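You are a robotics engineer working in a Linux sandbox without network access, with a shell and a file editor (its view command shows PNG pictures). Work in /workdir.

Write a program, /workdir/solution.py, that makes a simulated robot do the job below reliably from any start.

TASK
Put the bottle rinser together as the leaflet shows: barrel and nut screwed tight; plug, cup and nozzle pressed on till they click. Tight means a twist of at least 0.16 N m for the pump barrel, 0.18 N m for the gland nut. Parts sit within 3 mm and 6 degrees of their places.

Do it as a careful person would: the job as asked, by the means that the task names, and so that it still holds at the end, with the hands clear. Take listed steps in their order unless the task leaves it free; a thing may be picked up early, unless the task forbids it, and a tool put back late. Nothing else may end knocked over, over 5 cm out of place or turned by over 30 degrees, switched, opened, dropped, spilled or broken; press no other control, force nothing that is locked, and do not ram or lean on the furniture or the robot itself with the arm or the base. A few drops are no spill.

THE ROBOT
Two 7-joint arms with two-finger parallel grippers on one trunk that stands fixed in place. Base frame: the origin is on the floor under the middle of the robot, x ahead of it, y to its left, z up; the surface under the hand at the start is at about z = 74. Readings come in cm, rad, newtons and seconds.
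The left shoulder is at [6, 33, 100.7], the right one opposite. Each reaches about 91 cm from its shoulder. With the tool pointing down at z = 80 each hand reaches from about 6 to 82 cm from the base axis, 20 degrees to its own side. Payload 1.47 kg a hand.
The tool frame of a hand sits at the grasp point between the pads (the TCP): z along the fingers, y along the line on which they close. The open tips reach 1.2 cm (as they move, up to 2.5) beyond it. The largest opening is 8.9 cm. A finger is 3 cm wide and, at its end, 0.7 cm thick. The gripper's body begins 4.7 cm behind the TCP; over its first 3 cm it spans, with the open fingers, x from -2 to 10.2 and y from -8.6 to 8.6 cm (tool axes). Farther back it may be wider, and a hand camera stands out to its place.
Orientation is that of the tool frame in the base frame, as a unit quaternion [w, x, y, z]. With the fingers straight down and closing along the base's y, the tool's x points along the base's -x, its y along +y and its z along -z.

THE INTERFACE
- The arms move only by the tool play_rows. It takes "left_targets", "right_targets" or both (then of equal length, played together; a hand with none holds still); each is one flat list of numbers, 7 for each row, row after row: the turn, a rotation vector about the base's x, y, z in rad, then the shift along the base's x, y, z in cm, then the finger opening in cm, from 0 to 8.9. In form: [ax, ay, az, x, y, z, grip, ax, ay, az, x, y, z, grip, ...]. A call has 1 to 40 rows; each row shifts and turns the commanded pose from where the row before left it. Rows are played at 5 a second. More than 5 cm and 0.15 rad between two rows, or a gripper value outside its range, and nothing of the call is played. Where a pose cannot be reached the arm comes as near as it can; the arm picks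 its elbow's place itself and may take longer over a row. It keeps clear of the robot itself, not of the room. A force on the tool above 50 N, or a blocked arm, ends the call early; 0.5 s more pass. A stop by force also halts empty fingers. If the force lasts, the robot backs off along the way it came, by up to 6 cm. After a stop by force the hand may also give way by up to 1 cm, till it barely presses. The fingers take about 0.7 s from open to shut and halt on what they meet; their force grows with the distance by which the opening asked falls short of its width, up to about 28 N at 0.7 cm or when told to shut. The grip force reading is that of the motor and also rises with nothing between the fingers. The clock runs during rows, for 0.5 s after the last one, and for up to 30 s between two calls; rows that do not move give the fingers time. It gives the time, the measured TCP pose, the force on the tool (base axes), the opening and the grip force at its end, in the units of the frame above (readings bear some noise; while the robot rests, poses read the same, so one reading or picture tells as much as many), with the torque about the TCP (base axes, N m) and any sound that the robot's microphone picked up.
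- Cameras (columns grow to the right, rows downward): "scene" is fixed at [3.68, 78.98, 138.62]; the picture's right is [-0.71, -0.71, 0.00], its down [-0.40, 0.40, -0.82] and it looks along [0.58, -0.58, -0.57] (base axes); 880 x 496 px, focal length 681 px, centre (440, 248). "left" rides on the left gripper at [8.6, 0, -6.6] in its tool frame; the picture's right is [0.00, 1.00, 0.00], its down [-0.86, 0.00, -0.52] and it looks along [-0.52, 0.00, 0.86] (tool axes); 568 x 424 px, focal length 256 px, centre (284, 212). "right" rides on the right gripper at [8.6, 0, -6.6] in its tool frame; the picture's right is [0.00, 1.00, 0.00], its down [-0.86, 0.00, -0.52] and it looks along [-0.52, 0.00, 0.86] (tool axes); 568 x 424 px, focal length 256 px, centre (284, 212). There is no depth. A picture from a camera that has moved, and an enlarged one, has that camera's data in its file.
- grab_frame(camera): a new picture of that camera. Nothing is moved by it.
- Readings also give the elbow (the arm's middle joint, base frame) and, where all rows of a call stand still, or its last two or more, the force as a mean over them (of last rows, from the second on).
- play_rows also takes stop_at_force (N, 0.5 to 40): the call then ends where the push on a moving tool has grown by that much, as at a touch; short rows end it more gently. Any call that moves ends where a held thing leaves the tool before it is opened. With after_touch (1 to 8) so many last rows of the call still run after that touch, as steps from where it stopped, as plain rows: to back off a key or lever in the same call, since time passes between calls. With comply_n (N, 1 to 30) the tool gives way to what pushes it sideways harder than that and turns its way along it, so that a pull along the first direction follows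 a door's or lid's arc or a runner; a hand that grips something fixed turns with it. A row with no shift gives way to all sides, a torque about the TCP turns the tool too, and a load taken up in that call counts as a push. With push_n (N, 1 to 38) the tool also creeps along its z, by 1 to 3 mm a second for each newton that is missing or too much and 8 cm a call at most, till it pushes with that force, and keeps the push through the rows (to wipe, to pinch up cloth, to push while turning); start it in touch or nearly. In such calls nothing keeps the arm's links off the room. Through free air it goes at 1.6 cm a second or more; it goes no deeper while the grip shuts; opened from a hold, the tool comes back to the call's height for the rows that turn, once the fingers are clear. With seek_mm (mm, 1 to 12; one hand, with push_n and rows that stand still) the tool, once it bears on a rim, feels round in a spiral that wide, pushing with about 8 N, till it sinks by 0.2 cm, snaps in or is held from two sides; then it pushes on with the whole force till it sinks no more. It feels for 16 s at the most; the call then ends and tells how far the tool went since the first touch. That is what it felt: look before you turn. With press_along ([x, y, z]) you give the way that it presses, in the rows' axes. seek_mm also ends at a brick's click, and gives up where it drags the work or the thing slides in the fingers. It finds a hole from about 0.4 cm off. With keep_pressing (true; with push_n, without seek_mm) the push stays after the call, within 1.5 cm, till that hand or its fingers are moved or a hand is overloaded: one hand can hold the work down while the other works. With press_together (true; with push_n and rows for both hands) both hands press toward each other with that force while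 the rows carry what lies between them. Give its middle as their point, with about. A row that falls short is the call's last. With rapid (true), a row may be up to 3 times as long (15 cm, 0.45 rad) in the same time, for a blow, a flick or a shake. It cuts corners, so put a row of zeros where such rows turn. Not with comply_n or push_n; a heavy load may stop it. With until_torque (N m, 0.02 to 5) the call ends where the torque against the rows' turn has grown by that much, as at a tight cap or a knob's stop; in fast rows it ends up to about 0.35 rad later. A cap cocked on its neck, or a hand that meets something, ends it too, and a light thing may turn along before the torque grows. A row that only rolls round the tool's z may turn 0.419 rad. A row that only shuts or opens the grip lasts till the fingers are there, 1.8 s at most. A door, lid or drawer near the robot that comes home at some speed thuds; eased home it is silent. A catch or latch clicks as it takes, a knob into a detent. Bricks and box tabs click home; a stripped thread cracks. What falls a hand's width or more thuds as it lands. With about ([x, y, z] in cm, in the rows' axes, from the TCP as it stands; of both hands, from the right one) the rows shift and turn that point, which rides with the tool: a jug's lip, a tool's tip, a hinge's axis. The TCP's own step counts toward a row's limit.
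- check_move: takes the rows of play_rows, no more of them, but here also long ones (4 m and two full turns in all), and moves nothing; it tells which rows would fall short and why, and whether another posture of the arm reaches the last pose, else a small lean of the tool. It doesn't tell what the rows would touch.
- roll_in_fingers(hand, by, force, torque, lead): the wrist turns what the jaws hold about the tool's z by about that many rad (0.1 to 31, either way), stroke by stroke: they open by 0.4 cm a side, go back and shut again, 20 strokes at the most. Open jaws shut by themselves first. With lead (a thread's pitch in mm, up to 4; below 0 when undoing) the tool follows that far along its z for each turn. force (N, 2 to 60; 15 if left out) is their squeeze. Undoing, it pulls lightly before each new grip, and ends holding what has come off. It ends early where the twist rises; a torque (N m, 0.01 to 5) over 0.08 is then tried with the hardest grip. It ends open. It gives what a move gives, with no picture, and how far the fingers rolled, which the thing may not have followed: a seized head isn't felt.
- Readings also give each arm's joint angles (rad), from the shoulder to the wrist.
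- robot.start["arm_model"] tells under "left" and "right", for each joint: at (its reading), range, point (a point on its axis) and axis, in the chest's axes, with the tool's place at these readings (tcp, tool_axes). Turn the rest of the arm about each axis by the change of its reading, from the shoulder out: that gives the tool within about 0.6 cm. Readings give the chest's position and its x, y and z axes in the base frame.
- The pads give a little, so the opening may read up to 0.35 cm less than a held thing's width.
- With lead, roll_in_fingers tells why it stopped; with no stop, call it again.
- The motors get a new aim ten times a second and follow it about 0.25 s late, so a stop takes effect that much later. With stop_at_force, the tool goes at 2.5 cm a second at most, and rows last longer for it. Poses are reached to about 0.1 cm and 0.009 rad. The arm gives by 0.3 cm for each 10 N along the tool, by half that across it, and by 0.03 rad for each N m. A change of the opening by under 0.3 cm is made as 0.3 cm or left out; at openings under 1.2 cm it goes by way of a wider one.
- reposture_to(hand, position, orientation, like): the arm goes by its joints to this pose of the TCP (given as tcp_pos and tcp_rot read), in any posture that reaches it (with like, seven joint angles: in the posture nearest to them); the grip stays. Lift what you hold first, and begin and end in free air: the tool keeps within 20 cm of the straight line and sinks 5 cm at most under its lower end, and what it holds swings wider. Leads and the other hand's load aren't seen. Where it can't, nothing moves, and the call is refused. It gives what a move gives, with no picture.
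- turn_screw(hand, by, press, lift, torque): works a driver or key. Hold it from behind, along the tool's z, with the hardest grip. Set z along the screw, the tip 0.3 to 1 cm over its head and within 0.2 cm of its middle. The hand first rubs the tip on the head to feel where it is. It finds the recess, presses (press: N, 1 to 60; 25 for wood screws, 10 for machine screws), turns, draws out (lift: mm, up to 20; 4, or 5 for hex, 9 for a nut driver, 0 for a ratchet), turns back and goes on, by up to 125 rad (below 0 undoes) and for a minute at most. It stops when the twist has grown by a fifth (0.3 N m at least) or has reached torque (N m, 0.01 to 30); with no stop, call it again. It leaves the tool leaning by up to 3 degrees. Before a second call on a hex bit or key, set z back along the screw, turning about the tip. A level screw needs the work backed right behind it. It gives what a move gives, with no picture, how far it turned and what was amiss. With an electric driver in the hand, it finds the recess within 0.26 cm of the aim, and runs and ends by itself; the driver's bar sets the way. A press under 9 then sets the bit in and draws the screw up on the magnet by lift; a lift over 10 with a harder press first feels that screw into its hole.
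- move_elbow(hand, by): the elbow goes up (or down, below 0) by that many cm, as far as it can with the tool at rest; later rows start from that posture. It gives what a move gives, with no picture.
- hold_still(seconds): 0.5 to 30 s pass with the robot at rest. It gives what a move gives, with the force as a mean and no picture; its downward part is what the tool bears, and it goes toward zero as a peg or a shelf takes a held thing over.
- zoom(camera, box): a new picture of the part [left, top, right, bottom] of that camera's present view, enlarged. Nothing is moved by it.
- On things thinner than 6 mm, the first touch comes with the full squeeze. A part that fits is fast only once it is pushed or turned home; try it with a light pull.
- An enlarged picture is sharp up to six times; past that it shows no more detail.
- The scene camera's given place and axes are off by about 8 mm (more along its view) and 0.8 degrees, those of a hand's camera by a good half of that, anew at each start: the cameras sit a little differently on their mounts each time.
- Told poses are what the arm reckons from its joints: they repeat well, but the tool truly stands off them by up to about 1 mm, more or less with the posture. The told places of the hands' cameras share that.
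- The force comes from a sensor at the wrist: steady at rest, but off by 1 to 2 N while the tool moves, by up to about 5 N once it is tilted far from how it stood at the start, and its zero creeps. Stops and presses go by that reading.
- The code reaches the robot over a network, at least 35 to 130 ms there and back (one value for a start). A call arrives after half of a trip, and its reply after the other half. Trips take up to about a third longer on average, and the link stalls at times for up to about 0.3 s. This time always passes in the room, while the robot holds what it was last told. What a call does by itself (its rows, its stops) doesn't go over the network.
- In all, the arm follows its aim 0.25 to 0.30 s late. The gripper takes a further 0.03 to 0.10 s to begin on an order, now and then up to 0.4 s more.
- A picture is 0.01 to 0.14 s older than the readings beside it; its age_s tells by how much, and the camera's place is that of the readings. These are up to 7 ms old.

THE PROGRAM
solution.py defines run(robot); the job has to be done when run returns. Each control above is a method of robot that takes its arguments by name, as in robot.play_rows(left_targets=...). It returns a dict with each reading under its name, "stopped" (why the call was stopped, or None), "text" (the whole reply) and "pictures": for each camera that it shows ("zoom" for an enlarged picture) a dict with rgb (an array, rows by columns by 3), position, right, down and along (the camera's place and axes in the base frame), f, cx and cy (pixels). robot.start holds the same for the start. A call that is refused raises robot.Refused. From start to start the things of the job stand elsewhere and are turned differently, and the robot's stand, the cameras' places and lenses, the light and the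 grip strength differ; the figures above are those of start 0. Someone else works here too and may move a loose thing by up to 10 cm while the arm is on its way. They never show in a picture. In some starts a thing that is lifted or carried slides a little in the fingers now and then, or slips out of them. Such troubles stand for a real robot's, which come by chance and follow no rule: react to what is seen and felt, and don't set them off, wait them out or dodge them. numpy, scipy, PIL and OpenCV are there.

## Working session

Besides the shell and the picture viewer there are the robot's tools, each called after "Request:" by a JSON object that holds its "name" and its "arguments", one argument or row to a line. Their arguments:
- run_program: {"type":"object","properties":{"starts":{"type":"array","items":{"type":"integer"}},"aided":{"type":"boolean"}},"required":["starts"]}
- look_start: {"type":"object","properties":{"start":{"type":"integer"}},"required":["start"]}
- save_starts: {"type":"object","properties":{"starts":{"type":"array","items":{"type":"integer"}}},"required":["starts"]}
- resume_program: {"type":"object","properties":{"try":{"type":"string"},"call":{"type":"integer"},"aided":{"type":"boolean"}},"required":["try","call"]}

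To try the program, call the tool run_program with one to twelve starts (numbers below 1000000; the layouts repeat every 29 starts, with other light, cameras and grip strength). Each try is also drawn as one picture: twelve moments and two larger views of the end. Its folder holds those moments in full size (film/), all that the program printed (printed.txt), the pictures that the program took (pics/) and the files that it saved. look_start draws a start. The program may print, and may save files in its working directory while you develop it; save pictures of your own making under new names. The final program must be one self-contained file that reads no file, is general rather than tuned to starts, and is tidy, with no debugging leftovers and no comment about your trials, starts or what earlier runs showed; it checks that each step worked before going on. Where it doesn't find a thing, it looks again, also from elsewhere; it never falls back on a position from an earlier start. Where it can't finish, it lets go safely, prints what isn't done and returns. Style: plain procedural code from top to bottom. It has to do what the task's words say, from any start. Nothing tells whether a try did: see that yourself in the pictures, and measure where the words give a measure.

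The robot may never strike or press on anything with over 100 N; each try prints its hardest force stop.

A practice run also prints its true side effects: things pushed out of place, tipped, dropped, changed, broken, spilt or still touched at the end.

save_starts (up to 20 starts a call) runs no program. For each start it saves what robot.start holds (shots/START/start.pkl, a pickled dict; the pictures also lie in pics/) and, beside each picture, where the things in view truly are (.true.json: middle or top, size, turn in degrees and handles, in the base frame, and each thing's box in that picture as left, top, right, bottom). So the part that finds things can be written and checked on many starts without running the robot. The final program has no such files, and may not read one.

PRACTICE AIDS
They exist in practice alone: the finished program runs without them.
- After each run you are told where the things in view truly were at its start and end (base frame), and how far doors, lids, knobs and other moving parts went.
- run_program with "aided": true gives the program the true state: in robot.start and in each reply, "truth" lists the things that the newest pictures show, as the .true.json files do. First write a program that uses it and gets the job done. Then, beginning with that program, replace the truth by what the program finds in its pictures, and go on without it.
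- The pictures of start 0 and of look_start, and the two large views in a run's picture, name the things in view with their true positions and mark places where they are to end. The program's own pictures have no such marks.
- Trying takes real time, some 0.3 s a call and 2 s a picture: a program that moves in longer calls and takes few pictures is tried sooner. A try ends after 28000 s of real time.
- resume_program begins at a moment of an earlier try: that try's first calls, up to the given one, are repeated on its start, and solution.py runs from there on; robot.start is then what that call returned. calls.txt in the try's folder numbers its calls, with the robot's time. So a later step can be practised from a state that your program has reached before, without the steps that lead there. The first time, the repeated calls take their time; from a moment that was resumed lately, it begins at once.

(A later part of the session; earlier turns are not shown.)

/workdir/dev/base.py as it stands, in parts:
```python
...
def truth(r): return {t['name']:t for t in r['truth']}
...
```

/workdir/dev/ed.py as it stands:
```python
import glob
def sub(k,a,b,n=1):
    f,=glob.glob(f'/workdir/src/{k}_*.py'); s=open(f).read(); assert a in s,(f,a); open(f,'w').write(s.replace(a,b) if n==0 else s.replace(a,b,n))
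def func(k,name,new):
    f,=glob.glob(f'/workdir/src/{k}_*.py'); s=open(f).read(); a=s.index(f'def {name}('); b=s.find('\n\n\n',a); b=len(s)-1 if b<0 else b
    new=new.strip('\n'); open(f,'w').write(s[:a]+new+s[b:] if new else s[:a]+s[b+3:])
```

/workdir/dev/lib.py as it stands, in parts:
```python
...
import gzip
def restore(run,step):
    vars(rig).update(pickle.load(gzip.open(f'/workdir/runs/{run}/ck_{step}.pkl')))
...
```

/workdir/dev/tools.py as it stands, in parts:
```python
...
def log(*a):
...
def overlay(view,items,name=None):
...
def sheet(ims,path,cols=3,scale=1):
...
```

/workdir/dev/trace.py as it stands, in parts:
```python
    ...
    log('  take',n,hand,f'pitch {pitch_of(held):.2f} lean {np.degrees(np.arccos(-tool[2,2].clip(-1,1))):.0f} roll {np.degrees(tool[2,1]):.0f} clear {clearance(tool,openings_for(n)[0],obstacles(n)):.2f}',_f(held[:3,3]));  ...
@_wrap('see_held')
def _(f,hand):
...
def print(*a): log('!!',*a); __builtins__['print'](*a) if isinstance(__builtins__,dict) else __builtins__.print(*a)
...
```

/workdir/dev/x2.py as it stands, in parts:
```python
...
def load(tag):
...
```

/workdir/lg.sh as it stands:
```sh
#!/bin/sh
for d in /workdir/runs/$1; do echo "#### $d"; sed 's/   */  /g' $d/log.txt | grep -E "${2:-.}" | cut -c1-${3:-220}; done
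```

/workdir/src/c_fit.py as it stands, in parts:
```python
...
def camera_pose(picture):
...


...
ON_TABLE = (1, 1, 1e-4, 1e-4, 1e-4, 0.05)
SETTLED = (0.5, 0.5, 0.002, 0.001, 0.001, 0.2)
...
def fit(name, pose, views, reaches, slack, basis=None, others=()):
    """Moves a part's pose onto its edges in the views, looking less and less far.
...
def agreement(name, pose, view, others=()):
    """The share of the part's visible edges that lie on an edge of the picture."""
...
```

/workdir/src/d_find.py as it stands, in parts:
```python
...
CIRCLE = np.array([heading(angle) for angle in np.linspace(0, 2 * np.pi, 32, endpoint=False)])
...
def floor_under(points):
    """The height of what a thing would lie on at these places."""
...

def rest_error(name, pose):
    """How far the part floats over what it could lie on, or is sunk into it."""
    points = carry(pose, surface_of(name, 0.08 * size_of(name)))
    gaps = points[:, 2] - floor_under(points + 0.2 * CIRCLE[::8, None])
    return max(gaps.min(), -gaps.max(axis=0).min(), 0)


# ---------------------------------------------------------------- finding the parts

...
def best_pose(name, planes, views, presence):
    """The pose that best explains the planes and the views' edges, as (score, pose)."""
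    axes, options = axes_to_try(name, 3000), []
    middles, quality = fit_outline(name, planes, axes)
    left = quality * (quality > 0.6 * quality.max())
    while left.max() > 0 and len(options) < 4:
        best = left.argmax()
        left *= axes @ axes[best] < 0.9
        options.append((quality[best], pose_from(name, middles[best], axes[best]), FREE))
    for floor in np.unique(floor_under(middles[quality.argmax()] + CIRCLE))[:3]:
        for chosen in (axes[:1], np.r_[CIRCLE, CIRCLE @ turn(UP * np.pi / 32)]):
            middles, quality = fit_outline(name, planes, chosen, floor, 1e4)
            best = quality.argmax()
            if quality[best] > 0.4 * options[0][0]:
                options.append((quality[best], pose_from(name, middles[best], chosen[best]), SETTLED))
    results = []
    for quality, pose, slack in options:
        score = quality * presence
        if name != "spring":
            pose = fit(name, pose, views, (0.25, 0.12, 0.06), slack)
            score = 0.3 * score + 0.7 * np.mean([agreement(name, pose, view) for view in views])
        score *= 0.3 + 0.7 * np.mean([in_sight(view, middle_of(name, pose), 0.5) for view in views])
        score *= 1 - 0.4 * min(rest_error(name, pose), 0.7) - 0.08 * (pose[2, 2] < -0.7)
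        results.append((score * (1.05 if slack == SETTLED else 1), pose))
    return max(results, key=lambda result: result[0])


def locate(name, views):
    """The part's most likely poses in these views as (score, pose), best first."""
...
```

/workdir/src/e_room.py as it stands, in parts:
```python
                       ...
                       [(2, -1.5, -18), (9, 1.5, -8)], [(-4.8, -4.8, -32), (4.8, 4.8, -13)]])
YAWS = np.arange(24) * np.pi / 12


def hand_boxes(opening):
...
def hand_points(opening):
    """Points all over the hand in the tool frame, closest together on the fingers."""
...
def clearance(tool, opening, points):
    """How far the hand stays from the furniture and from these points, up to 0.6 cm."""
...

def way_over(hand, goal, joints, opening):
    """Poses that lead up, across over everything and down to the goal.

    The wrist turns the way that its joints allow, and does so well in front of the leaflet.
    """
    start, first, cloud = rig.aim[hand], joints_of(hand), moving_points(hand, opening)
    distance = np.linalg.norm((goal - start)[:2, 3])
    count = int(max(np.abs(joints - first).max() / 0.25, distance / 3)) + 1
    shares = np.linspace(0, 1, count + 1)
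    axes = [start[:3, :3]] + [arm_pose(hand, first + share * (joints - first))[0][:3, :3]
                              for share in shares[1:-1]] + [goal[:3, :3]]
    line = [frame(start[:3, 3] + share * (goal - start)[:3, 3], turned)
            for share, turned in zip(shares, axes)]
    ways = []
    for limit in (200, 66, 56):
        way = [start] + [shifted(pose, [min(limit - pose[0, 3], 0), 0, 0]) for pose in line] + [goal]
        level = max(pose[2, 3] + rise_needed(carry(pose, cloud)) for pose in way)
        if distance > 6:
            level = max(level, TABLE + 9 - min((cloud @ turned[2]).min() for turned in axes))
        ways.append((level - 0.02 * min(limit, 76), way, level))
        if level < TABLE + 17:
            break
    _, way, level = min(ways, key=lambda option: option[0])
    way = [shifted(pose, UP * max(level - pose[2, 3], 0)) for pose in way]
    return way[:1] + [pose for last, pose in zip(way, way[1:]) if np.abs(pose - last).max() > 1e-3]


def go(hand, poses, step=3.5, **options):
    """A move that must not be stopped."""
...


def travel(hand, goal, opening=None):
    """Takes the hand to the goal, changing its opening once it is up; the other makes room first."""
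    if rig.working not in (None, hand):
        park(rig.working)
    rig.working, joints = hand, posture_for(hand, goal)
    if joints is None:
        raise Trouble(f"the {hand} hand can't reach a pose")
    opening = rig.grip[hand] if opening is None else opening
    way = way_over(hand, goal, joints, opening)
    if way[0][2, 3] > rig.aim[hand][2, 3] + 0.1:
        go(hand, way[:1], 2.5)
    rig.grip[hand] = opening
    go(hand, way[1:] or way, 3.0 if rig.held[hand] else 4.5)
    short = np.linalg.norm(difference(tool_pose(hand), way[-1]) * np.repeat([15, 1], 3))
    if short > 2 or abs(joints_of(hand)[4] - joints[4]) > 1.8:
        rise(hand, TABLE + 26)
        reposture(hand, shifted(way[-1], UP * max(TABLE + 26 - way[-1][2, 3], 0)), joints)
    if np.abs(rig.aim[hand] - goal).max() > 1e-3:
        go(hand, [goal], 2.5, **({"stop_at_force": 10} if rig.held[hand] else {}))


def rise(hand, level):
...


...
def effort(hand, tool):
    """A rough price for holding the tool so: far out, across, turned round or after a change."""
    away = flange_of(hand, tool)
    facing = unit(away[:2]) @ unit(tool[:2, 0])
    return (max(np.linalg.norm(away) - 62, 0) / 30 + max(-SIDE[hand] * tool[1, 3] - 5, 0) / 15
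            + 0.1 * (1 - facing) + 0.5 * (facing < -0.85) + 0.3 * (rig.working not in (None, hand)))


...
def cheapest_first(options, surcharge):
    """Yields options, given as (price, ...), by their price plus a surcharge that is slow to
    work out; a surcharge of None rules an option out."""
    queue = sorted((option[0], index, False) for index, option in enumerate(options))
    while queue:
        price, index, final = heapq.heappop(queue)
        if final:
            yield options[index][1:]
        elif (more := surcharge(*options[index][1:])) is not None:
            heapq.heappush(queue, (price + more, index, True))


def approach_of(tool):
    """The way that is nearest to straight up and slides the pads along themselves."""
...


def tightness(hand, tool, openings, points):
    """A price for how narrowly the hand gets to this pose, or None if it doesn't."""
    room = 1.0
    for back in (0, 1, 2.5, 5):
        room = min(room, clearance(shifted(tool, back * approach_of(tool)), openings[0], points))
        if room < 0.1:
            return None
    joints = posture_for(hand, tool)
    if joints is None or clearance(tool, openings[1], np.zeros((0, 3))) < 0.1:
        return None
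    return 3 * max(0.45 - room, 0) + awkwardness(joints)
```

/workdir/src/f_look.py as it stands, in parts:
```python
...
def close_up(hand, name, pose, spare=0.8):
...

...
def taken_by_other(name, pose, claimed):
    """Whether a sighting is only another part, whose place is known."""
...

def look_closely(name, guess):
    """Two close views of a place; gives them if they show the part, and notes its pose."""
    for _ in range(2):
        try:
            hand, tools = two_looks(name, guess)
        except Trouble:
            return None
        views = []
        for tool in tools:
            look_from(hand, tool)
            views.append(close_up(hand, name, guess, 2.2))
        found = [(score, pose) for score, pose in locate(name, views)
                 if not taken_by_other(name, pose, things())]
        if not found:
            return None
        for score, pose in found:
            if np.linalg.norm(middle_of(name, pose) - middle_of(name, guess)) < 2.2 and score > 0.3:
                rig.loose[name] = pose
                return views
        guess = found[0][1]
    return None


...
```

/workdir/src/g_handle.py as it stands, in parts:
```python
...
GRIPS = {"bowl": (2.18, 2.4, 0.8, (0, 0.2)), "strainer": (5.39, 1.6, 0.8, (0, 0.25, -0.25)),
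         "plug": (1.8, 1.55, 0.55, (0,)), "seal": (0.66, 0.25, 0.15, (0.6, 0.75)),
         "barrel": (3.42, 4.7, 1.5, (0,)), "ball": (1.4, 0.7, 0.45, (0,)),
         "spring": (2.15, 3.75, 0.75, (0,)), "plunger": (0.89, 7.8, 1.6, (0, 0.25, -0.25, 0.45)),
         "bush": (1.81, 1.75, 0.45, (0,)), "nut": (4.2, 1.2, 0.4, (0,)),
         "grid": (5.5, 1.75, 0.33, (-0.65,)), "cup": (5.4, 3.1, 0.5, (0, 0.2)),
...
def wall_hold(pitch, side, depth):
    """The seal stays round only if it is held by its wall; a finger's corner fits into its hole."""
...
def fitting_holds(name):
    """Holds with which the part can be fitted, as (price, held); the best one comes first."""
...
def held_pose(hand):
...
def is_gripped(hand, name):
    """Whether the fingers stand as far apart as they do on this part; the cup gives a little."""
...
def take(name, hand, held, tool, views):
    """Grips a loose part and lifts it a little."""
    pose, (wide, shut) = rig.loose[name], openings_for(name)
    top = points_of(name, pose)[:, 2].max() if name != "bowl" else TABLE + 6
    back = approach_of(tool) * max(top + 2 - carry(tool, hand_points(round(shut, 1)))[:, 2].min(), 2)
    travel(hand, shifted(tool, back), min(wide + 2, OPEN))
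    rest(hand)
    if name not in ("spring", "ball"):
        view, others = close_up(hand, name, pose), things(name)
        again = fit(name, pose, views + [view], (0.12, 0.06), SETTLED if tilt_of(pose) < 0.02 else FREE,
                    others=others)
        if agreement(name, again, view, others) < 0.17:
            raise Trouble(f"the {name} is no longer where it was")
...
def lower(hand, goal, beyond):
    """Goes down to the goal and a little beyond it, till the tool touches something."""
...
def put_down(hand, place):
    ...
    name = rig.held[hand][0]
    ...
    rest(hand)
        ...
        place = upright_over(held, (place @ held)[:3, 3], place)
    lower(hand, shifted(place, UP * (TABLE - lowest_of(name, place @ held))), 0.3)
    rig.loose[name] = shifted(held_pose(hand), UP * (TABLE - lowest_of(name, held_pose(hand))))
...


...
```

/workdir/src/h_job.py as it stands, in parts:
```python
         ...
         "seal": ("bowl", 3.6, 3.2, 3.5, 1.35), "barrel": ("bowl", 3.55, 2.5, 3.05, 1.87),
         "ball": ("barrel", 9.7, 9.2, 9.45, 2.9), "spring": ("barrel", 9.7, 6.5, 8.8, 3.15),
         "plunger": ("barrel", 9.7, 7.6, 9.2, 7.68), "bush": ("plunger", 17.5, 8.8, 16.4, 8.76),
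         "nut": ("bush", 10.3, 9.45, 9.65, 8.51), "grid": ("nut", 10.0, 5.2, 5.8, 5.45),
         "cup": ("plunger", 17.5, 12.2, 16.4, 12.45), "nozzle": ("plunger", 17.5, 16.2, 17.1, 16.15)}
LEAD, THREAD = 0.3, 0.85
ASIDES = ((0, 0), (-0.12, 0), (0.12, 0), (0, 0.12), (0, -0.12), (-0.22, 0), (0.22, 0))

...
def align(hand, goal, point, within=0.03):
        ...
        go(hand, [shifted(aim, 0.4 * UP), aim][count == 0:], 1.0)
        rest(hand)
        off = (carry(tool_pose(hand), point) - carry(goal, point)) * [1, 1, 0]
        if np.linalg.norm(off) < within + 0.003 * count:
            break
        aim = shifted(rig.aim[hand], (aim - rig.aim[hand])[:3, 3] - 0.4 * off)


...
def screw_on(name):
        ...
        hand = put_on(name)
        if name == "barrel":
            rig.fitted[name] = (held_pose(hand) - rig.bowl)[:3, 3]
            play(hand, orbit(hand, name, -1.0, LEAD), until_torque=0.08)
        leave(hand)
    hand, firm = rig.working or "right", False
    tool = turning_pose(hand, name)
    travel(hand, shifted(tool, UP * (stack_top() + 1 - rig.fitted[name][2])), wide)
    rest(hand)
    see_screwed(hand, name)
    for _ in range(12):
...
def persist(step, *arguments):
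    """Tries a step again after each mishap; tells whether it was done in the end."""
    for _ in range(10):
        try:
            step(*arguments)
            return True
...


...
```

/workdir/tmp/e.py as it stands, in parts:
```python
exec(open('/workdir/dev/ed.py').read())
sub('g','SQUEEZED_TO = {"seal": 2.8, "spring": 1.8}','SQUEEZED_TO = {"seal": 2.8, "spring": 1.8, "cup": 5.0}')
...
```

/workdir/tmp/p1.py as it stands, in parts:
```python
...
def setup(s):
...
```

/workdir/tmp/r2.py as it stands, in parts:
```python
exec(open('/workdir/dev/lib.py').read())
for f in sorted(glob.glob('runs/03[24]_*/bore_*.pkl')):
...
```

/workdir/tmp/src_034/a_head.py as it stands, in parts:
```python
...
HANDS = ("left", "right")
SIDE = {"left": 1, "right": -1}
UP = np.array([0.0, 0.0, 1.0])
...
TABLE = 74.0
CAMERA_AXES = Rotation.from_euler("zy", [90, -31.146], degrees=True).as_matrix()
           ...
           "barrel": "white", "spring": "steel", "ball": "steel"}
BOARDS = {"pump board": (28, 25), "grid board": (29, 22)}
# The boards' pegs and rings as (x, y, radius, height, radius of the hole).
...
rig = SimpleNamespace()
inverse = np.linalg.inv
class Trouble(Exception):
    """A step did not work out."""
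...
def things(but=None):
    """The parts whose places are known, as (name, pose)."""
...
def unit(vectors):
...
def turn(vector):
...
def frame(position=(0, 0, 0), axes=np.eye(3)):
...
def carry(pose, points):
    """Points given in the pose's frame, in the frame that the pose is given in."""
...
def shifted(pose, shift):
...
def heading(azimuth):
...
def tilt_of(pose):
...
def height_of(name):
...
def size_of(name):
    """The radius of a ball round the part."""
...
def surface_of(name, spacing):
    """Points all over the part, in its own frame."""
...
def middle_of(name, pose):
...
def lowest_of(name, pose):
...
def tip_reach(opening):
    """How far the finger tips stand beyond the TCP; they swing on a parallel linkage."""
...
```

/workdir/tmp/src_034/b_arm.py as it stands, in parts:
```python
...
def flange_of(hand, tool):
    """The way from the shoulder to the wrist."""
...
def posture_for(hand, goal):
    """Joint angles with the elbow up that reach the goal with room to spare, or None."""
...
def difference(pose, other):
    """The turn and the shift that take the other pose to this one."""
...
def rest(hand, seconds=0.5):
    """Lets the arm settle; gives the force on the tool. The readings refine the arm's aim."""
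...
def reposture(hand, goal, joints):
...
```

```bash
cd /workdir && cat >> dev/lib.py <<'E'
import re,os,functools
from PIL import Image
def pic_at(run,n):
    p=f'/workdir/runs/{run}/pics/{n:03d}_zoom'; d=json.load(open(p+'.json')); d['rgb']=np.array(Image.open(p+'.png').convert('RGB')); return d
@functools.cache
def mounts_of(run):
    off={}; mount=None
    for f in glob.glob(f'/workdir/runs/{run}/ck_*.pkl'):
        d=pickle.load(gzip.open(f)); step=f.split('ck_')[1][:-4]; h=d['working']
        n=int(re.findall(r'#(\d+)\] == \w+ '+step,open(f'/workdir/runs/{run}/log.txt').read())[-1])
        if step!='bowl': mount=d['mount']
        if os.path.exists(f'/workdir/runs/{run}/pics/{n:03d}_zoom.png') and h:
            c=camera_pose(pic_at(run,n)); off[h]=inverse(frame(d['reading'][h+'_tcp_pos'],c[:3,:3]@CAMERA_AXES.T))@c
    return off,mount
def view_at(run,n,hand,opening=8.9):
    off,mount=mounts_of(run); p=pic_at(run,n); tool=camera_pose(p)@inverse(off[hand])
    return SimpleNamespace(hand=hand,rgb=p['rgb'],f=p['f'],blurred={},tool=tool,centre=np.array([p['cx'],p['cy']])-0.5,camera=tool@mount[hand],opening=opening)
def zooms_before(run,n,k=2):
    return [m for m in range(n-12,n+1) if os.path.exists(f'/workdir/runs/{run}/pics/{m:03d}_zoom.png')][-k:]
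def P(T): return f'{T[:3,3].round(2)} t{np.degrees(tilt_of(T)):.1f}'
E
python3 - <<'E'
exec(open('dev/ed.py').read())
sub('d','''def rest_error(name, pose):
    """How far the part floats over what it could lie on, or is sunk into it."""
    points = carry(pose, surface_of(name, 0.08 * size_of(name)))
    gaps = points[:, 2] - floor_under(points + 0.2 * CIRCLE[::8, None])
    return max(gaps.min(), -gaps.max(axis=0).min(), 0)
''','''def rest_error(name, pose):
    """How far the part floats over what it could lie on, is sunk into it, or overhangs it."""
    points = carry(pose, surface_of(name, 0.08 * size_of(name)))
    gaps = points[:, 2] - floor_under(points + 0.2 * CIRCLE[::8, None])
    bearing = points[gaps.min(axis=0) < max(gaps.min(), 0) + 0.2] - middle_of(name, pose)
    overhang = (bearing @ CIRCLE.T).min(axis=0).max() - 0.15 * size_of(name)
    return max(gaps.min(), -gaps.max(axis=0).min(), overhang, 0)
''')
sub('d','''    results = []
    for quality, pose, slack in options:
        score = quality * presence
''','''    if name == "barrel":
        # Its wall takes on the colour of the table, so that only its top may be in the outline.
        quality, pose, _ = options[0]
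        top = max(pose[:3, 3], carry(pose, UP * height_of(name)), key=lambda end: end[2])
        options.append((quality, frame([*top[:2], floor_under(top + 1.45 * CIRCLE).min()]), SETTLED))
    results = []
    for quality, pose, slack in options:
        score = quality * presence
''')
E
cat > tmp/q1.py <<'E'
exec(open('/workdir/dev/lib.py').read())
for run,n,h in (('037_start10',324,'right'),('037_start7',310,'left'),('037_start4',400,'right'),('037_start4',418,'right'),('037_start4',343,'right')):
    restore(run,'barrel'); zs=zooms_before(run,n)
    try: vs=[view_at(run,m,h) for m in zs]
    except Exception as e: print(run,n,repr(e)); continue
    print(run,zs,[(round(s,2),P(p)) for s,p in locate('barrel',vs)])
E
python3 tmp/q1.py; ls dev tmp | tr '\n' ' '
```

```text
037_start10 324 KeyError('right')
037_start7 [309, 310] [(np.float64(0.25), '[25.63 -3.65 75.71] t90.0'), (np.float64(0.16), '[31.39 16.47 75.71] t90.0'), (np.float64(0.08), '[28.27  7.14 75.  ] t23.8'), (np.float64(0.05), '[26.22 -4.47 74.  ] t0.0')]
037_start4 [395, 399] [(np.float64(0.38), '[ 42.93 -76.83  74.  ] t0.0'), (np.float64(0.2), '[ 56.32 -61.21  76.3 ] t33.0'), (np.float64(0.18), '[ 32.22 -27.34  74.  ] t0.0'), (np.float64(0.17), '[ 36.42 -17.78  74.  ] t0.0')]
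037_start4 [415, 418] [(np.float64(0.27), '[ 41.99 -13.43  74.  ] t0.0'), (np.float64(0.19), '[ 49.53 -22.38  75.  ] t0.0'), (np.float64(0.19), '[ 49.53 -22.38  75.  ] t0.0'), (np.float64(0.19), '[ 51.2  -27.81  76.71] t90.0')]
037_start4 [342, 343] [(np.float64(0.24), '[39.77 13.1  77.4 ] t75.5'), (np.float64(0.2), '[ 29.28 -18.57  75.71] t90.0'), (np.float64(0.14), '[29.72 23.88 75.71] t90.0'), (np.float64(0.11), '[ 37.69 -11.53  74.  ] t0.0')]
dev: base.py e1.py e10.py e11.py e12.py e13.py e14.py e15.py e16.py e17.py e18.py e2.py e20.py e21.py e3.py e4.py e5.py e6.py e7.py e8.py e9.py ed.py eng.py g1.py g2.py k1.py kin.py lib.py mont.py sh.py st.py tools.py trace.py x1.py x2.py x3.py  tmp: a.png b.png c.png cal0.pkl ck_a.pkl ck_b.pkl ck_c.pkl ck_d.pkl ck_e.pkl ck_f.pkl ck_g.pkl ck_h.pkl ck_i.pkl ck_j.pkl ck_k.pkl ck_l.pkl ck_m.pkl ck_s.pkl corrL.npy corrR.npy e.py m.png m0.png m1.png m2.png m3.png o1.txt o2.txt p1.out p1.py p2.py p3.py q1.py r1.py r2.py r8.sh res.py sheet.jpg src_034 t1.py t2.py v1.py v10.py v2.py v3.py v4.py v5.py v6.py v7.py v8.py v9.py 
```

```bash
cd /workdir && grep -c zoom runs/037_start10/calls.txt; ls runs/037_start10/pics/*.png | wc -l; ls runs/037_start10/pics | grep png | head -30 | tr '\n' ' '; grep zoom runs/037_start10/calls.txt | head -24 | cut -d' ' -f1 | tr '\n' ' '; ls runs/037_start10/pics | grep png | tail -3;  grep zoom runs/037_start10/calls.txt | tail -3
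```

```text
193
196
000_left.png 000_right.png 000_scene.png 006_zoom.png 007_zoom.png 008_zoom.png 009_zoom.png 012_zoom.png 013_zoom.png 014_zoom.png 015_zoom.png 019_zoom.png 020_zoom.png 021_zoom.png 022_zoom.png 028_zoom.png 029_zoom.png 030_zoom.png 031_zoom.png 034_zoom.png 035_zoom.png 036_zoom.png 037_zoom.png 041_zoom.png 044_zoom.png 048_zoom.png 051_zoom.png 056_zoom.png 060_zoom.png 064_zoom.png 5 6 7 8 11 12 13 14 17 18 19 20 24 25 26 27 30 31 32 33 36 39 42 45 977_zoom.png
980_zoom.png
981_zoom.png
921 1294.6 s zoom
924 1299.1 s zoom
925 1299.2 s zoom
```

```bash
cd /workdir && python3 - <<'E'
s=open('dev/lib.py').read()
s=s.replace("def pic_at(run,n):\n    p=f'/workdir/runs/{run}/pics/{n:03d}_zoom';","""@functools.cache
def zoom_files(run):
    calls=[int(l.split()[0]) for l in open(f'/workdir/runs/{run}/calls.txt') if l.split()[-1]=='zoom']
    return dict(zip(calls,sorted((f[:-4] for f in glob.glob(f'/workdir/runs/{run}/pics/*_zoom.png')),key=lambda f:int(f.split('/')[-1][:-5]))))
def pic_at(run,n):
    p=zoom_files(run)[n];""")
s=s.replace("os.path.exists(f'/workdir/runs/{run}/pics/{n:03d}_zoom.png')","n in zoom_files(run)").replace("os.path.exists(f'/workdir/runs/{run}/pics/{m:03d}_zoom.png')","m in zoom_files(run)")
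open('dev/lib.py','w').write(s)
E
sed -i 's/(round(s,2),P(p))/(round(float(s),2),P(p))/' tmp/q1.py; python3 tmp/q1.py
```

```text
037_start10 [321, 324] [(0.38, '[ 35.99 -21.1   74.44] t11.3'), (0.15, '[ 38.8  -18.02  74.  ] t0.0'), (0.08, '[ 40.37 -17.51  75.71] t90.0'), (0.07, '[ 32.12 -15.26  75.71] t90.0')]
037_start7 [307, 310] [(0.4, '[38.37 16.87 75.03] t31.9'), (0.32, '[40.69 19.22 74.  ] t0.0'), (0.15, '[26.9  20.45 75.73] t44.7'), (0.12, '[41.21 16.46 74.  ] t0.0')]
037_start4 [397, 400] [(0.33, '[ 37.53 -20.83  74.  ] t0.0'), (0.11, '[ 46.14 -21.08  74.  ] t0.0'), (0.1, '[ 41.38 -14.26  74.  ] t0.0'), (0.03, '[ 45.87 -17.16  74.  ] t0.0')]
037_start4 [415, 418] [(0.32, '[ 36.81 -19.92  74.  ] t0.0'), (0.11, '[ 38.46 -16.9   74.  ] t0.0'), (0.1, '[ 44.28 -17.07  74.  ] t0.0'), (0.04, '[ 22.67 -21.47  75.71] t90.0')]
037_start4 [340, 343] [(0.55, '[ 37.11 -20.01  74.  ] t0.0'), (0.08, '[ 35.2  -28.27  75.71] t90.0'), (0.07, '[ 30.37 -14.69  74.  ] t0.0'), (0.06, '[ 29.73 -31.56  74.  ] t0.0')]
```

```bash
cd /workdir && python3 - <<'E'
exec(open('dev/ed.py').read())
sub('d','''        options.append((quality, frame([*top[:2], floor_under(top + 1.45 * CIRCLE).min()]), SETTLED))
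''','''        for foot in top + np.r_[[0 * UP], 0.8 * CIRCLE[::6]]:
            pose = frame([*foot[:2], np.median(floor_under(foot + 2.6 * CIRCLE))])
            options.append((quality, fit(name, pose, views, (0.6,), ON_TABLE), SETTLED))
''')
E
sed -i 's/    print(run,zs/    t0=_tm.time(); r=locate("barrel",vs); print(f"{_tm.time()-t0:.1f}",run,zs/' tmp/q1.py; python3 tmp/q1.py; ./lg.sh '037_start4' 'look barrel|put down barrel' 140
```

```text
2.3 037_start10 [321, 324] [(0.56, '[ 36.8  -20.23  74.  ] t0.0'), (0.16, '[ 37.92 -18.13  74.  ] t0.0'), (0.1, '[ 37.47 -13.8   74.  ] t0.0'), (0.07, '[ 32.12 -15.26  75.71] t90.0')]
1.9 037_start7 [307, 310] [(0.55, '[39.96 19.92 74.  ] t0.0'), (0.53, '[39.85 19.97 74.  ] t0.0'), (0.15, '[26.9  20.45 75.73] t44.7'), (0.12, '[40.58 10.23 74.  ] t0.0')]
1.7 037_start4 [397, 400] [(0.61, '[ 37.1  -19.92  74.  ] t0.0'), (0.12, '[ 47.06 -21.16  74.  ] t0.0'), (0.1, '[ 41.38 -14.26  74.  ] t0.0'), (0.03, '[ 45.87 -17.16  74.  ] t0.0')]
1.8 037_start4 [415, 418] [(0.5, '[ 37.2  -19.99  74.  ] t0.0'), (0.11, '[ 40.25 -15.42  74.  ] t0.0'), (0.1, '[ 44.03 -17.1   74.  ] t0.0'), (0.04, '[ 22.67 -21.47  75.71] t90.0')]
2.1 037_start4 [340, 343] [(0.56, '[ 37.22 -19.99  74.  ] t0.0'), (0.1, '[ 30.23 -15.5   74.  ] t0.0'), (0.08, '[ 35.2  -28.27  75.71] t90.0'), (0.06, '[ 29.73 -31.56  74.  ] t0.0')]
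#### /workdir/runs/037_start4
[467s #315]  look barrel [76.18 -8.05 75.08] t1.4 err[0.12 -0.06 0.13] tt1 scores [0.68 0.16 0.15]
[499s #336]  put down barrel [37.02 -20.03 74.01] t0.3 low 74.00
[508s #343]  look barrel [37.41 -22.03 74.43] t18.1 err[0.28 -0.88 0.29] tt0 scores [0.42 0.08 0.06]
[548s #372]  look barrel [39.35 -18.78 75.71] t90.0 err[0.12 -0.05 0.01] tt90 scores [0.64 0.20 0.19]
[580s #393]  put down barrel [37.05 -20.03 74.01] t0.2 low 74.00
[590s #400]  look barrel [37.21 -20.22 81.03] t141.0 err[-1.00 1.58 0.41] tt0 scores [0.35 0.10 0.03]
[614s #418]  look barrel [35.95 -20.42 74.15] t9.7 err[-0.30 -0.21 0.14] tt0 scores [0.40 0.11 0.04]
[766s #559]  put down barrel [37.02 -20.00 74.01] t0.2 low 74.00
[775s #567]  look barrel [37.41 -19.77 74.00] t0.0 err[0.11 0.03 0.05] tt0 scores [0.59 0.03 0.03]
```

```bash
cd /workdir && cat > tmp/q2.py <<'E'
exec(open('/workdir/dev/lib.py').read())
ims=[]
for run,n,h,name,held,gap in (('037_start1',864,'right','nozzle',fitting_holds('nozzle')[0][1],1.66),('037_start1',868,'right','nozzle',fitting_holds('nozzle')[0][1],1.66),('037_start1',873,'right','nozzle',fitting_holds('nozzle')[0][1],1.66),('037_start5',1162,'right','nozzle',fitting_holds('nozzle')[0][1],1.68),
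     ('037_start4',254,'left','seal',wall_hold(0.6,-1,0.4),0.6),('037_start9',239,'right','seal',wall_hold(0.75,-1,0.4),0.6),('037_start9',245,'right','seal',wall_hold(0.75,-1,0.4),0.6),('037_start4',283,'left','seal',wall_hold(0.6,-1,0.4),0.6)):
    restore(run,'plug')
    try: view=view_at(run,zooms_before(run,n)[-1],h,gap)
    except KeyError: print(run,'no mount'); continue
    pose, gripped = view.tool @ held, carry(view.tool, [0, 0, tip_reach(GRIPS[name][0]) - 0.4])
    sight, across = unit(gripped - view.camera[:3, 3]), view.tool[:3, 1]
    basis = frame(gripped, np.c_[np.cross(across, sight), across, sight])
    out=[]; best=None
    for label,reaches,slack in (('lock',(0.1,.05,.03),(0.1,.05,1e-4,1e-4,1e-4,1e-4)),('wide',(0.3,0.2,0.1,.05,.03),(0.3,.05,1e-4,1e-4,1e-4,1e-4)),('deep',(0.3,0.2,0.1,.05,.03),(0.3,.05,0.3,1e-4,1e-4,1e-4)),('swing',(0.3,0.2,0.1,.05,.03),(0.3,.05,1e-4,1e-4,0.15,1e-4)),('free',(0.3,0.2,0.1,.05,.03),(0.3,.1,0.3,0.1,0.15,1e-4))):
        p=fit(name,pose,[view],reaches,slack,basis); a=agreement(name,p,view); hh=inverse(view.tool)@p
        out.append(f'{label} {a:.2f} {(middle_of(name,hh)-middle_of(name,held)).round(2)} {np.degrees(difference(hh,held)[:3]).round(0)}')
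        if best is None or a>best[0]: best=a,p
    print(run,n,name,*out,sep='\n   '); ims.append(overlay(view,[(name,best[1])]))
sheet(ims,'/workdir/tmp/a.png',4,0.8)
E
python3 tmp/q2.py
```

```text
037_start1
   864
   nozzle
   lock 0.78 [-0.06  0.02 -0.06] [ 0.  0. -0.]
   wide 0.78 [-0.07  0.02 -0.07] [ 0. -0.  0.]
   deep 0.78 [-0.08  0.02 -0.05] [ 0.  0. -0.]
   swing 0.78 [-0.07  0.02 -0.07] [ 0. -0. -0.]
   free 0.78 [-0.09  0.02 -0.04] [0. 0. 0.]
037_start1
   868
   nozzle
   lock 0.11 [0.01 0.   0.01] [ 0. -0.  0.]
   wide 0.19 [-0.11 -0.   -0.11] [-0.  0. -0.]
   deep 0.19 [-0.09 -0.   -0.12] [-0.  0. -0.]
   swing 0.18 [-0.1  -0.   -0.09] [-0.  1.  0.]
   free 0.18 [-0.08 -0.01 -0.1 ] [-0.  2. -0.]
037_start1
   873
   nozzle
   lock 0.07 [0. 0. 0.] [ 0. -0.  0.]
   wide 0.69 [-0.24  0.01 -0.24] [ 0.  0. -0.]
   deep 0.76 [-0.12  0.02 -0.32] [ 0.  0. -0.]
   swing 0.74 [-0.23  0.01 -0.21] [-0.  2.  0.]
   free 0.75 [-0.18  0.01 -0.25] [0. 1. 0.]
037_start5
   1162
   nozzle
   lock 0.22 [-0.01 -0.   -0.01] [ 0.  0. -0.]
   wide 0.58 [ 0.09 -0.    0.08] [-0. -0. -0.]
   deep 0.68 [-0.07 -0.01  0.21] [-0. -0.  0.]
   swing 0.62 [ 0.07 -0.    0.06] [ 0. -2. -0.]
   free 0.64 [ 0.03 -0.    0.11] [-0. -1. -0.]
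037_start4
   254
   seal
   lock 0.30 [-0.04 -0.01 -0.04] [ 0. -0.  0.]
   wide 0.36 [-0.08 -0.   -0.07] [ 0. -0.  0.]
   deep 0.59 [ 0.03 -0.04 -0.27] [ 0. -0.  0.]
   swing 0.37 [-0.08 -0.   -0.11] [-0. -2.  0.]
   free 0.59 [-0.05 -0.06 -0.17] [ 2. -2.  1.]
037_start9
   239
   seal
   lock 0.42 [-0.02  0.   -0.02] [ 0. -0. -0.]
   wide 0.45 [-0.04  0.01 -0.03] [ 0. -0. -0.]
   deep 0.61 [-0.01 -0.02 -0.16] [ 0. -0.  0.]
   swing 0.45 [-0.03  0.01 -0.04] [-0. -0.  0.]
   free 0.65 [-0.03 -0.03 -0.14] [ 1. -0.  1.]
037_start9
   245
   seal
   lock 0.50 [-0.04  0.   -0.03] [ 0. -0. -0.]
   wide 0.53 [-0.05  0.   -0.04] [ 0. -0. -0.]
   deep 0.68 [-0.01 -0.02 -0.17] [ 0. -0.  0.]
   swing 0.62 [-0.05 -0.02 -0.12] [-0. -4.  0.]
   free 0.70 [-0.04 -0.03 -0.13] [ 1. -1.  1.]
037_start4
   283
   seal
   lock 0.41 [-0.03 -0.01 -0.02] [ 0. -0.  0.]
   wide 0.43 [-0.03 -0.02 -0.03] [ 0. -0.  0.]
   deep 0.57 [ 0.06 -0.03 -0.18] [ 0. -0.  0.]
   swing 0.43 [-0.03 -0.02 -0.05] [-0. -2.  0.]
   free 0.61 [ 0.03 -0.04 -0.15] [ 2. -1.  2.]
```

View /workdir/tmp/a.png

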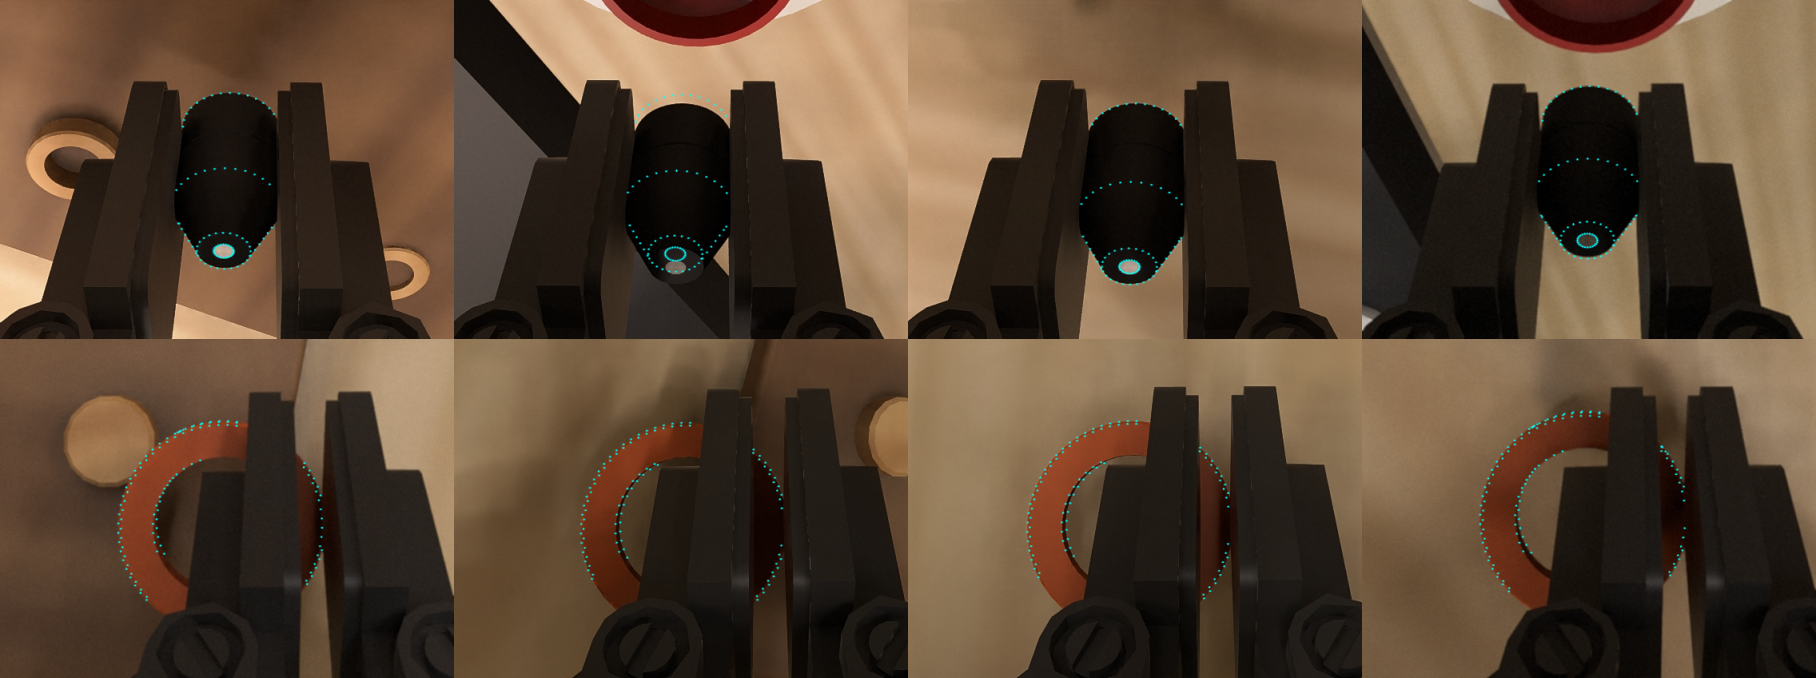

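```bash
cd /workdir && rm -rf tmp/src_037 && cp -r src tmp/src_037 && python3 - <<'E'
exec(open('dev/ed.py').read())
# held
func('g','see_held','''
def refit_held(hand):
    """Refits the pose of the part between the pads to a new picture; tells whether it is seen.

    One picture says little about distance, so unless the part has slid or swung round, it is
    moved only across the line of sight.
    """
    name, held = rig.held[hand]
    view, reaches = close_up(hand, name, shifted(held_pose(hand), -0.3 * UP), 1), (0.2, 0.1, 0.05, 0.03)
    pose, gripped = view.tool @ held, carry(view.tool, [0, 0, tip_reach(GRIPS[name][0]) - 0.4])
    sight, across = unit(gripped - view.camera[:3, 3]), view.tool[:3, 1]
    basis = frame(gripped, np.c_[np.cross(across, sight), across, sight])

    def refitted(start, swing=1e-4):
        if name == "spring":
            return start
        slack = (0.1, 0.05, 0.3 if name == "seal" else 1e-4, 1e-4, swing, 1e-4)
        return fit(name, start, [view], reaches[name != "seal":], slack, basis)

    options = [(0, refitted(pose))]
    for slide in np.arange(-0.55, GRIPS[name][2] + 0.9, 0.35):
        slid = fit(name, shifted(pose, -slide * UP), [view], reaches, (1e-4, 1e-4, 0.3) + (1e-4,) * 3)
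        if abs(slid[2, 3] - pose[2, 3]) > 0.15:
            options.append((0.04, refitted(slid)))
    for swing in (0, 0.15, -0.15) if name not in ("spring", "seal") else ():
        swung = refitted(basis @ frame(axes=turn([0, swing, 0])) @ inverse(basis) @ pose, 0.1)
        angle = np.linalg.norm(difference(swung, pose)[:3])
        if angle > 0.02:
            options.append((0.06 + 0.4 * angle, swung))
    score, pose = max(((agreement(name, option, view) - doubt, option) for doubt, option in options),
                      key=lambda option: option[0])
    if score > 0.25:
        rig.held[hand] = name, inverse(view.tool) @ pose
    return score > 0.25 or name == "spring"


def is_held(hand):
    """Whether the part is between the pads as it should be."""
    name = rig.held[hand][0]
    return is_gripped(hand, name) and (name in ("bowl", "ball", "cup") or refit_held(hand))


def see_held(hand):
    if not is_held(hand):
        raise Trouble(f"the {rig.held[hand][0]} is not held as it should be")
''')
sub('g','''    rest(hand)
    see_held(hand)
    held = rig.held[hand][1]
    if tilt_of(place @ held) < 0.3:''','''    rest(hand)
    beyond = 0.3 if is_held(hand) else 1.2
    held = rig.held[hand][1]
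    if tilt_of(place @ held) < 0.3:''')
sub('g','''    lower(hand, shifted(place, UP * (TABLE - lowest_of(name, place @ held))), 0.3)''','''    lower(hand, shifted(place, UP * (TABLE - lowest_of(name, place @ held))), beyond)''')
# reach
sub('e','''def way_over(hand, goal, joints, opening):''','''def in_range(hand, pose):
    """The pose, shifted level so that the wrist is neither too far out nor too near the trunk."""
    away = flange_of(hand, pose)
    too_far = np.linalg.norm(away[:2]) - np.sqrt(max(72 ** 2 - max(away[2], 14) ** 2, 0))
    return shifted(pose, [max(NEAREST - away[0], 0), 0, 0] - max(too_far, 0) * unit(away * [1, 1, 0]))


def way_over(hand, goal, joints, opening):''')
sub('e','''    line = [frame(start[:3, 3] + share * (goal - start)[:3, 3], turned)
''','''    line = [in_range(hand, frame(start[:3, 3] + share * (goal - start)[:3, 3], turned))
''')
sub('e','''YAWS = np.arange(24) * np.pi / 12
''','''YAWS = np.arange(24) * np.pi / 12
NEAREST = 21
''')
sub('e','''        rise(hand, TABLE + 26)
        reposture(hand, shifted(way[-1], UP * max(TABLE + 26 - way[-1][2, 3], 0)), joints)
''','''        rise(hand, TABLE + 26)
        high = shifted(way[-1], UP * max(TABLE + 26 - way[-1][2, 3], 0))
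        reposture(hand, in_range(hand, high), joints)
        go(hand, way_over(hand, goal, joints, opening))
''')
sub('e','''    """A rough price for holding the tool so: far out, across, turned round or after a change."""''','''    """A rough price for holding the tool so: far out, close in, across, turned round, after a change."""''')
sub('e','''    return (max(np.linalg.norm(away) - 62, 0) / 30 + max(-SIDE[hand] * tool[1, 3] - 5, 0) / 15
            + 0.1 * (1 - facing) + 0.5 * (facing < -0.85) + 0.3 * (rig.working not in (None, hand)))''','''    return (max(np.linalg.norm(away) - 62, 0) / 30 + max(NEAREST - away[0], 0) / 8
            + max(-SIDE[hand] * tool[1, 3] - 5, 0) / 15 + 0.1 * (1 - facing) + 0.5 * (facing < -0.85)
            + 0.3 * (rig.working not in (None, hand)))''')
sub('e','''    work out; a surcharge of None rules an option out."""
    queue = sorted((option[0], index, False) for index, option in enumerate(options))''','''    work out; a surcharge of None rules an option out. After mishaps chance has a say, too."""
    queue = sorted((option[0] + 0.25 * rig.mishaps * rig.chance.random(), index, False)
                   for index, option in enumerate(options))''')
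sub('e','''    if joints is None or clearance(tool, openings[1], np.zeros((0, 3))) < 0.1:
        return None
''','''    if joints is None or posture_for(hand, shifted(tool, 7 * approach_of(tool))) is None:
        return None
    if clearance(tool, openings[1], np.zeros((0, 3))) < 0.1:
        return None
''')
sub('g','''    back = approach_of(tool) * max(top + 2 - carry(tool, hand_points(round(shut, 1)))[:, 2].min(), 2)''','''    back = approach_of(tool) * np.clip(top + 2 - carry(tool, hand_points(round(shut, 1)))[:, 2].min(), 2, 7)''')
sub('h','''    for _ in range(10):
        try:
            step(*arguments)''','''    for rig.mishaps in range(10):
        try:
            step(*arguments)''')
sub('h','''    for rig.mishaps in range(10):
        try:''','''    for mishaps in range(10):
        rig.mishaps = mishaps
        try:''')
sub('h','''ASIDES = ((0, 0), (-0.12, 0), (0.12, 0), (0, 0.12), (0, -0.12), (-0.22, 0), (0.22, 0))''','''ASIDES = [0.075 * np.sqrt(k) * heading(np.pi + 2.4 * (k - 1))[:2] for k in range(11)]''')
sub('h','''"ball": ("barrel", 9.7, 9.2, 9.45, 2.9)''','''"ball": ("barrel", 10.0, 9.2, 9.75, 2.9)''')
sub('h','''"nozzle": ("plunger", 17.5, 16.2, 17.1, 16.15)''','''"nozzle": ("plunger", 17.5, 16.2, 17.12, 16.15)''')
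# twins
sub('f','''def look_closely(name, guess):''','''def sort_out_twin(name, found, views):
    """Where a part that looks much alike fits a sighting better, the place is noted as that one's."""
    twin = TWINS[name]
    rivals = locate(twin, views)
    for score, pose in found:
        same = [rival for rival in rivals if taken_by_other(name, pose, [(twin, rival[1])])]
        if score > 0.3 and same and same[0][0] > score:
            rig.loose[twin] = same[0][1]
        elif score > 0.3 and twin in rig.loose and taken_by_other(name, pose, [(twin, rig.loose[twin])]):
            del rig.loose[twin]


def look_closely(name, guess):''')
sub('f','''        found = [(score, pose) for score, pose in locate(name, views)
                 if not taken_by_other(name, pose, things())]
''','''        found = locate(name, views)
        if name in TWINS:
            sort_out_twin(name, found, views)
        found = [(score, pose) for score, pose in found if not taken_by_other(name, pose, things())]
''')
sub('a','''BOARDS = {''','''TWINS = {"plug": "nozzle", "strainer": "nut"}
BOARDS = {''')
E
sed -i 's/^def restore(run,step):/rig.mishaps=0\ndef restore(run,step):/' dev/lib.py
cat > tmp/q3.py <<'E'
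exec(open('/workdir/dev/lib.py').read())
exec(open('/workdir/tmp/p1.py').read().split("def desc")[0].split('\n',1)[1])
for s in map(int,sys.argv[1:]):
    D=setup(s); out=[]
    for n,vs in D.close.items():
        if n in('ball','bowl'): continue
        r=locate(n,vs); sc,p=r[0]; e=np.linalg.norm(middle_of(n,p)-D.truth[n]['centre']); dt=np.degrees(tilt_of(p))-D.truth[n]['tilt']
        if e>0.2 or abs(dt)>4 or sc<0.45 or rest_error(n,p)>0.1: out.append(f'{n} {sc:.2f} e{e:.2f} dt{dt:.0f} tt{D.truth[n]["tilt"]} rest{rest_error(n,p):.2f}')
        tw={'plug':'nozzle','nozzle':'plug','nut':'strainer','strainer':'nut'}.get(n)
        if tw:
            same=[x for x,q in locate(tw,vs) if taken_by_other(n,p,[(tw,q)])]; out.append(f'[{n[:2]} {sc:.2f}/{same[0] if same else 0:.2f}]')
    print(s,' '.join(out),flush=True)
E
(python3 tmp/q3.py 0 1 2 3 5 6 7 > tmp/o1.txt 2>&1 &  python3 tmp/q3.py 8 9 10 11 12 13 15 > tmp/o2.txt 2>&1; wait); cat tmp/o1.txt tmp/o2.txt
```

```text
0 [st 0.82/0.00] [pl 0.63/0.36] [nu 0.73/0.00] [no 0.84/0.47]
1 [st 0.89/0.00] [pl 0.63/0.33] [nu 0.67/0.00] [no 0.82/0.44]
2 [st 0.86/0.00] [pl 0.70/0.44] [nu 0.72/0.00] [no 0.87/0.47]
3 [st 0.88/0.00] plunger 0.67 e0.36 dt1 tt0 rest0.00 bush 0.66 e0.27 dt0 tt0 rest0.24 [pl 0.45/0.38] nut 0.65 e0.26 dt1 tt21 rest0.05 [nu 0.65/0.00] cup 0.58 e0.24 dt-1 tt55 rest0.09 nozzle 0.76 e0.24 dt1 tt0 rest0.17 [no 0.76/0.44]
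5 [st 0.91/0.21] [pl 0.59/0.34] [nu 0.71/0.00] [no 0.82/0.46]
6 [st 0.84/0.00] [pl 0.66/0.45] [nu 0.70/0.00] [no 0.82/0.43]
7 [st 0.79/0.00] [pl 0.67/0.37] [nu 0.76/0.00] [no 0.80/0.40]
8 [st 0.86/0.20] spring 0.36 e3.06 dt-80 tt90 rest0.08 [pl 0.59/0.38] [nu 0.75/0.00] [no 0.83/0.43]
9 [st 0.89/0.18] [pl 0.65/0.35] [nu 0.67/0.00] cup 0.73 e0.08 dt1 tt55 rest0.14 [no 0.88/0.47]
10 [st 0.90/0.20] [pl 0.61/0.33] [nu 0.73/0.00] [no 0.81/0.38]
11 [st 0.84/0.00] [pl 0.64/0.37] [nu 0.76/0.00] [no 0.83/0.41]
12 [st 0.88/0.00] spring 0.72 e0.20 dt0 tt90 rest0.00 [pl 0.64/0.34] [nu 0.78/0.00] [no 0.83/0.44]
13 [st 0.83/0.00] [pl 0.51/0.31] [nu 0.65/0.00] cup 0.68 e0.11 dt0 tt55 rest0.18 [no 0.77/0.40]
15 [st 0.92/0.00] [pl 0.59/0.33] [nu 0.73/0.00] [no 0.82/0.40]
```

```bash
cd /workdir && cat > tmp/q4.py <<'E'
exec(open('/workdir/dev/lib.py').read())
exec(open('/workdir/tmp/p1.py').read().split("def desc")[0].split('\n',1)[1])
ims=[]
for s in (8,12):
    D=setup(s); vs=D.close['spring']; r=locate('spring',vs); print(D.truth['spring']['centre'],[(round(float(x),2),middle_of('spring',p).round(1),P(p),round(rest_error('spring',p),2)) for x,p in r])
    ims+=[overlay(v,[('spring',r[0][1])]) for v in vs]
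for run in ('037_start8','037_start12'):
  restore(run,'spring')
  for l in open(f'runs/{run}/log.txt'):
    if 'look spring' in l:
        n=int(re.search(r'#(\d+)',l)[1]); print(l.strip())
        for h in HANDS:
            try: vs=[view_at(run,m,h) for m in zooms_before(run,n)]
            except KeyError: continue
            r=locate('spring',vs); print('    ',h,[(round(float(x),2),P(p)) for x,p in r[:2]])
sheet(ims,'/workdir/tmp/a.png',4,0.8)
E
python3 tmp/q4.py
```

```text
[47.2, 6.2, 75.0] [(0.36, array([49. ,  6.9, 77.4]), '[49.28  6.7  75.17] t9.8', np.float64(0.08)), (0.35, array([47.8,  5.4, 76.4]), '[48.87  6.45 74.73] t41.5', np.float64(0.18)), (0.21, array([45. ,  7.3, 76.2]), '[44.96  7.29 74.  ] t0.0', np.float64(0.0)), (0.05, array([55.5,  6.2, 76.2]), '[56.69  8.03 75.62] t75.2', np.float64(0.41))]
[47.0, -11.0, 75.0] [(0.72, array([ 47.2, -10.9,  75.1]), '[ 44.94 -11.33  75.07] t90.0', 0), (0.08, array([ 52.8, -17.8,  77.5]), '[ 51.79 -15.85  77.48] t90.0', np.float64(0.0)), (0.07, array([ 51.3, -18.2,  76.1]), '[ 51.74 -15.96  76.08] t90.0', 0), (0.07, array([ 51.6, -18.1,  76.1]), '[ 51.62 -20.3   76.08] t90.0', 0)]
[695s #458]   look spring [45.01 5.91 75.07] t90.0 err[0.05 -0.07 0.07] tt90 scores [0.72 0.39 0.05]
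     left [(0.41, '[46.05  5.43 74.91] t74.4'), (0.38, '[45.12  5.32 74.7 ] t53.2')]
     right [(0.7, '[45.01  5.76 75.07] t90.0'), (0.4, '[45.6   5.86 75.31] t74.4')]
[744s #487]   look spring [39.98 20.01 74.00] t0.0 err[-0.02 0.01 0.05] tt180 scores [0.90]
     left [(0.82, '[40.   20.02 73.73] t0.0')]
     right [(0.41, '[40.6  19.93 74.86] t12.4')]
[796s #536]   look spring [49.28 -10.75 75.07] t90.0 err[0.04 0.03 0.07] tt90 scores [0.75 0.10 0.09]
     left [(0.42, '[ 45.78 -11.88  74.49] t55.0'), (0.1, '[ 52.21 -20.73  76.07] t90.0')]
     right [(0.68, '[ 44.87 -11.06  75.07] t90.0'), (0.09, '[ 51.35 -16.97  75.  ] t0.0')]
[844s #565]   look spring [40.06 25.91 74.00] t0.0 err[-0.04 -0.09 0.05] tt0 scores [0.88]
     left [(0.82, '[40.05 25.96 73.77] t0.0')]
     right [(0.42, '[40.42 27.93 74.47] t64.1')]
```

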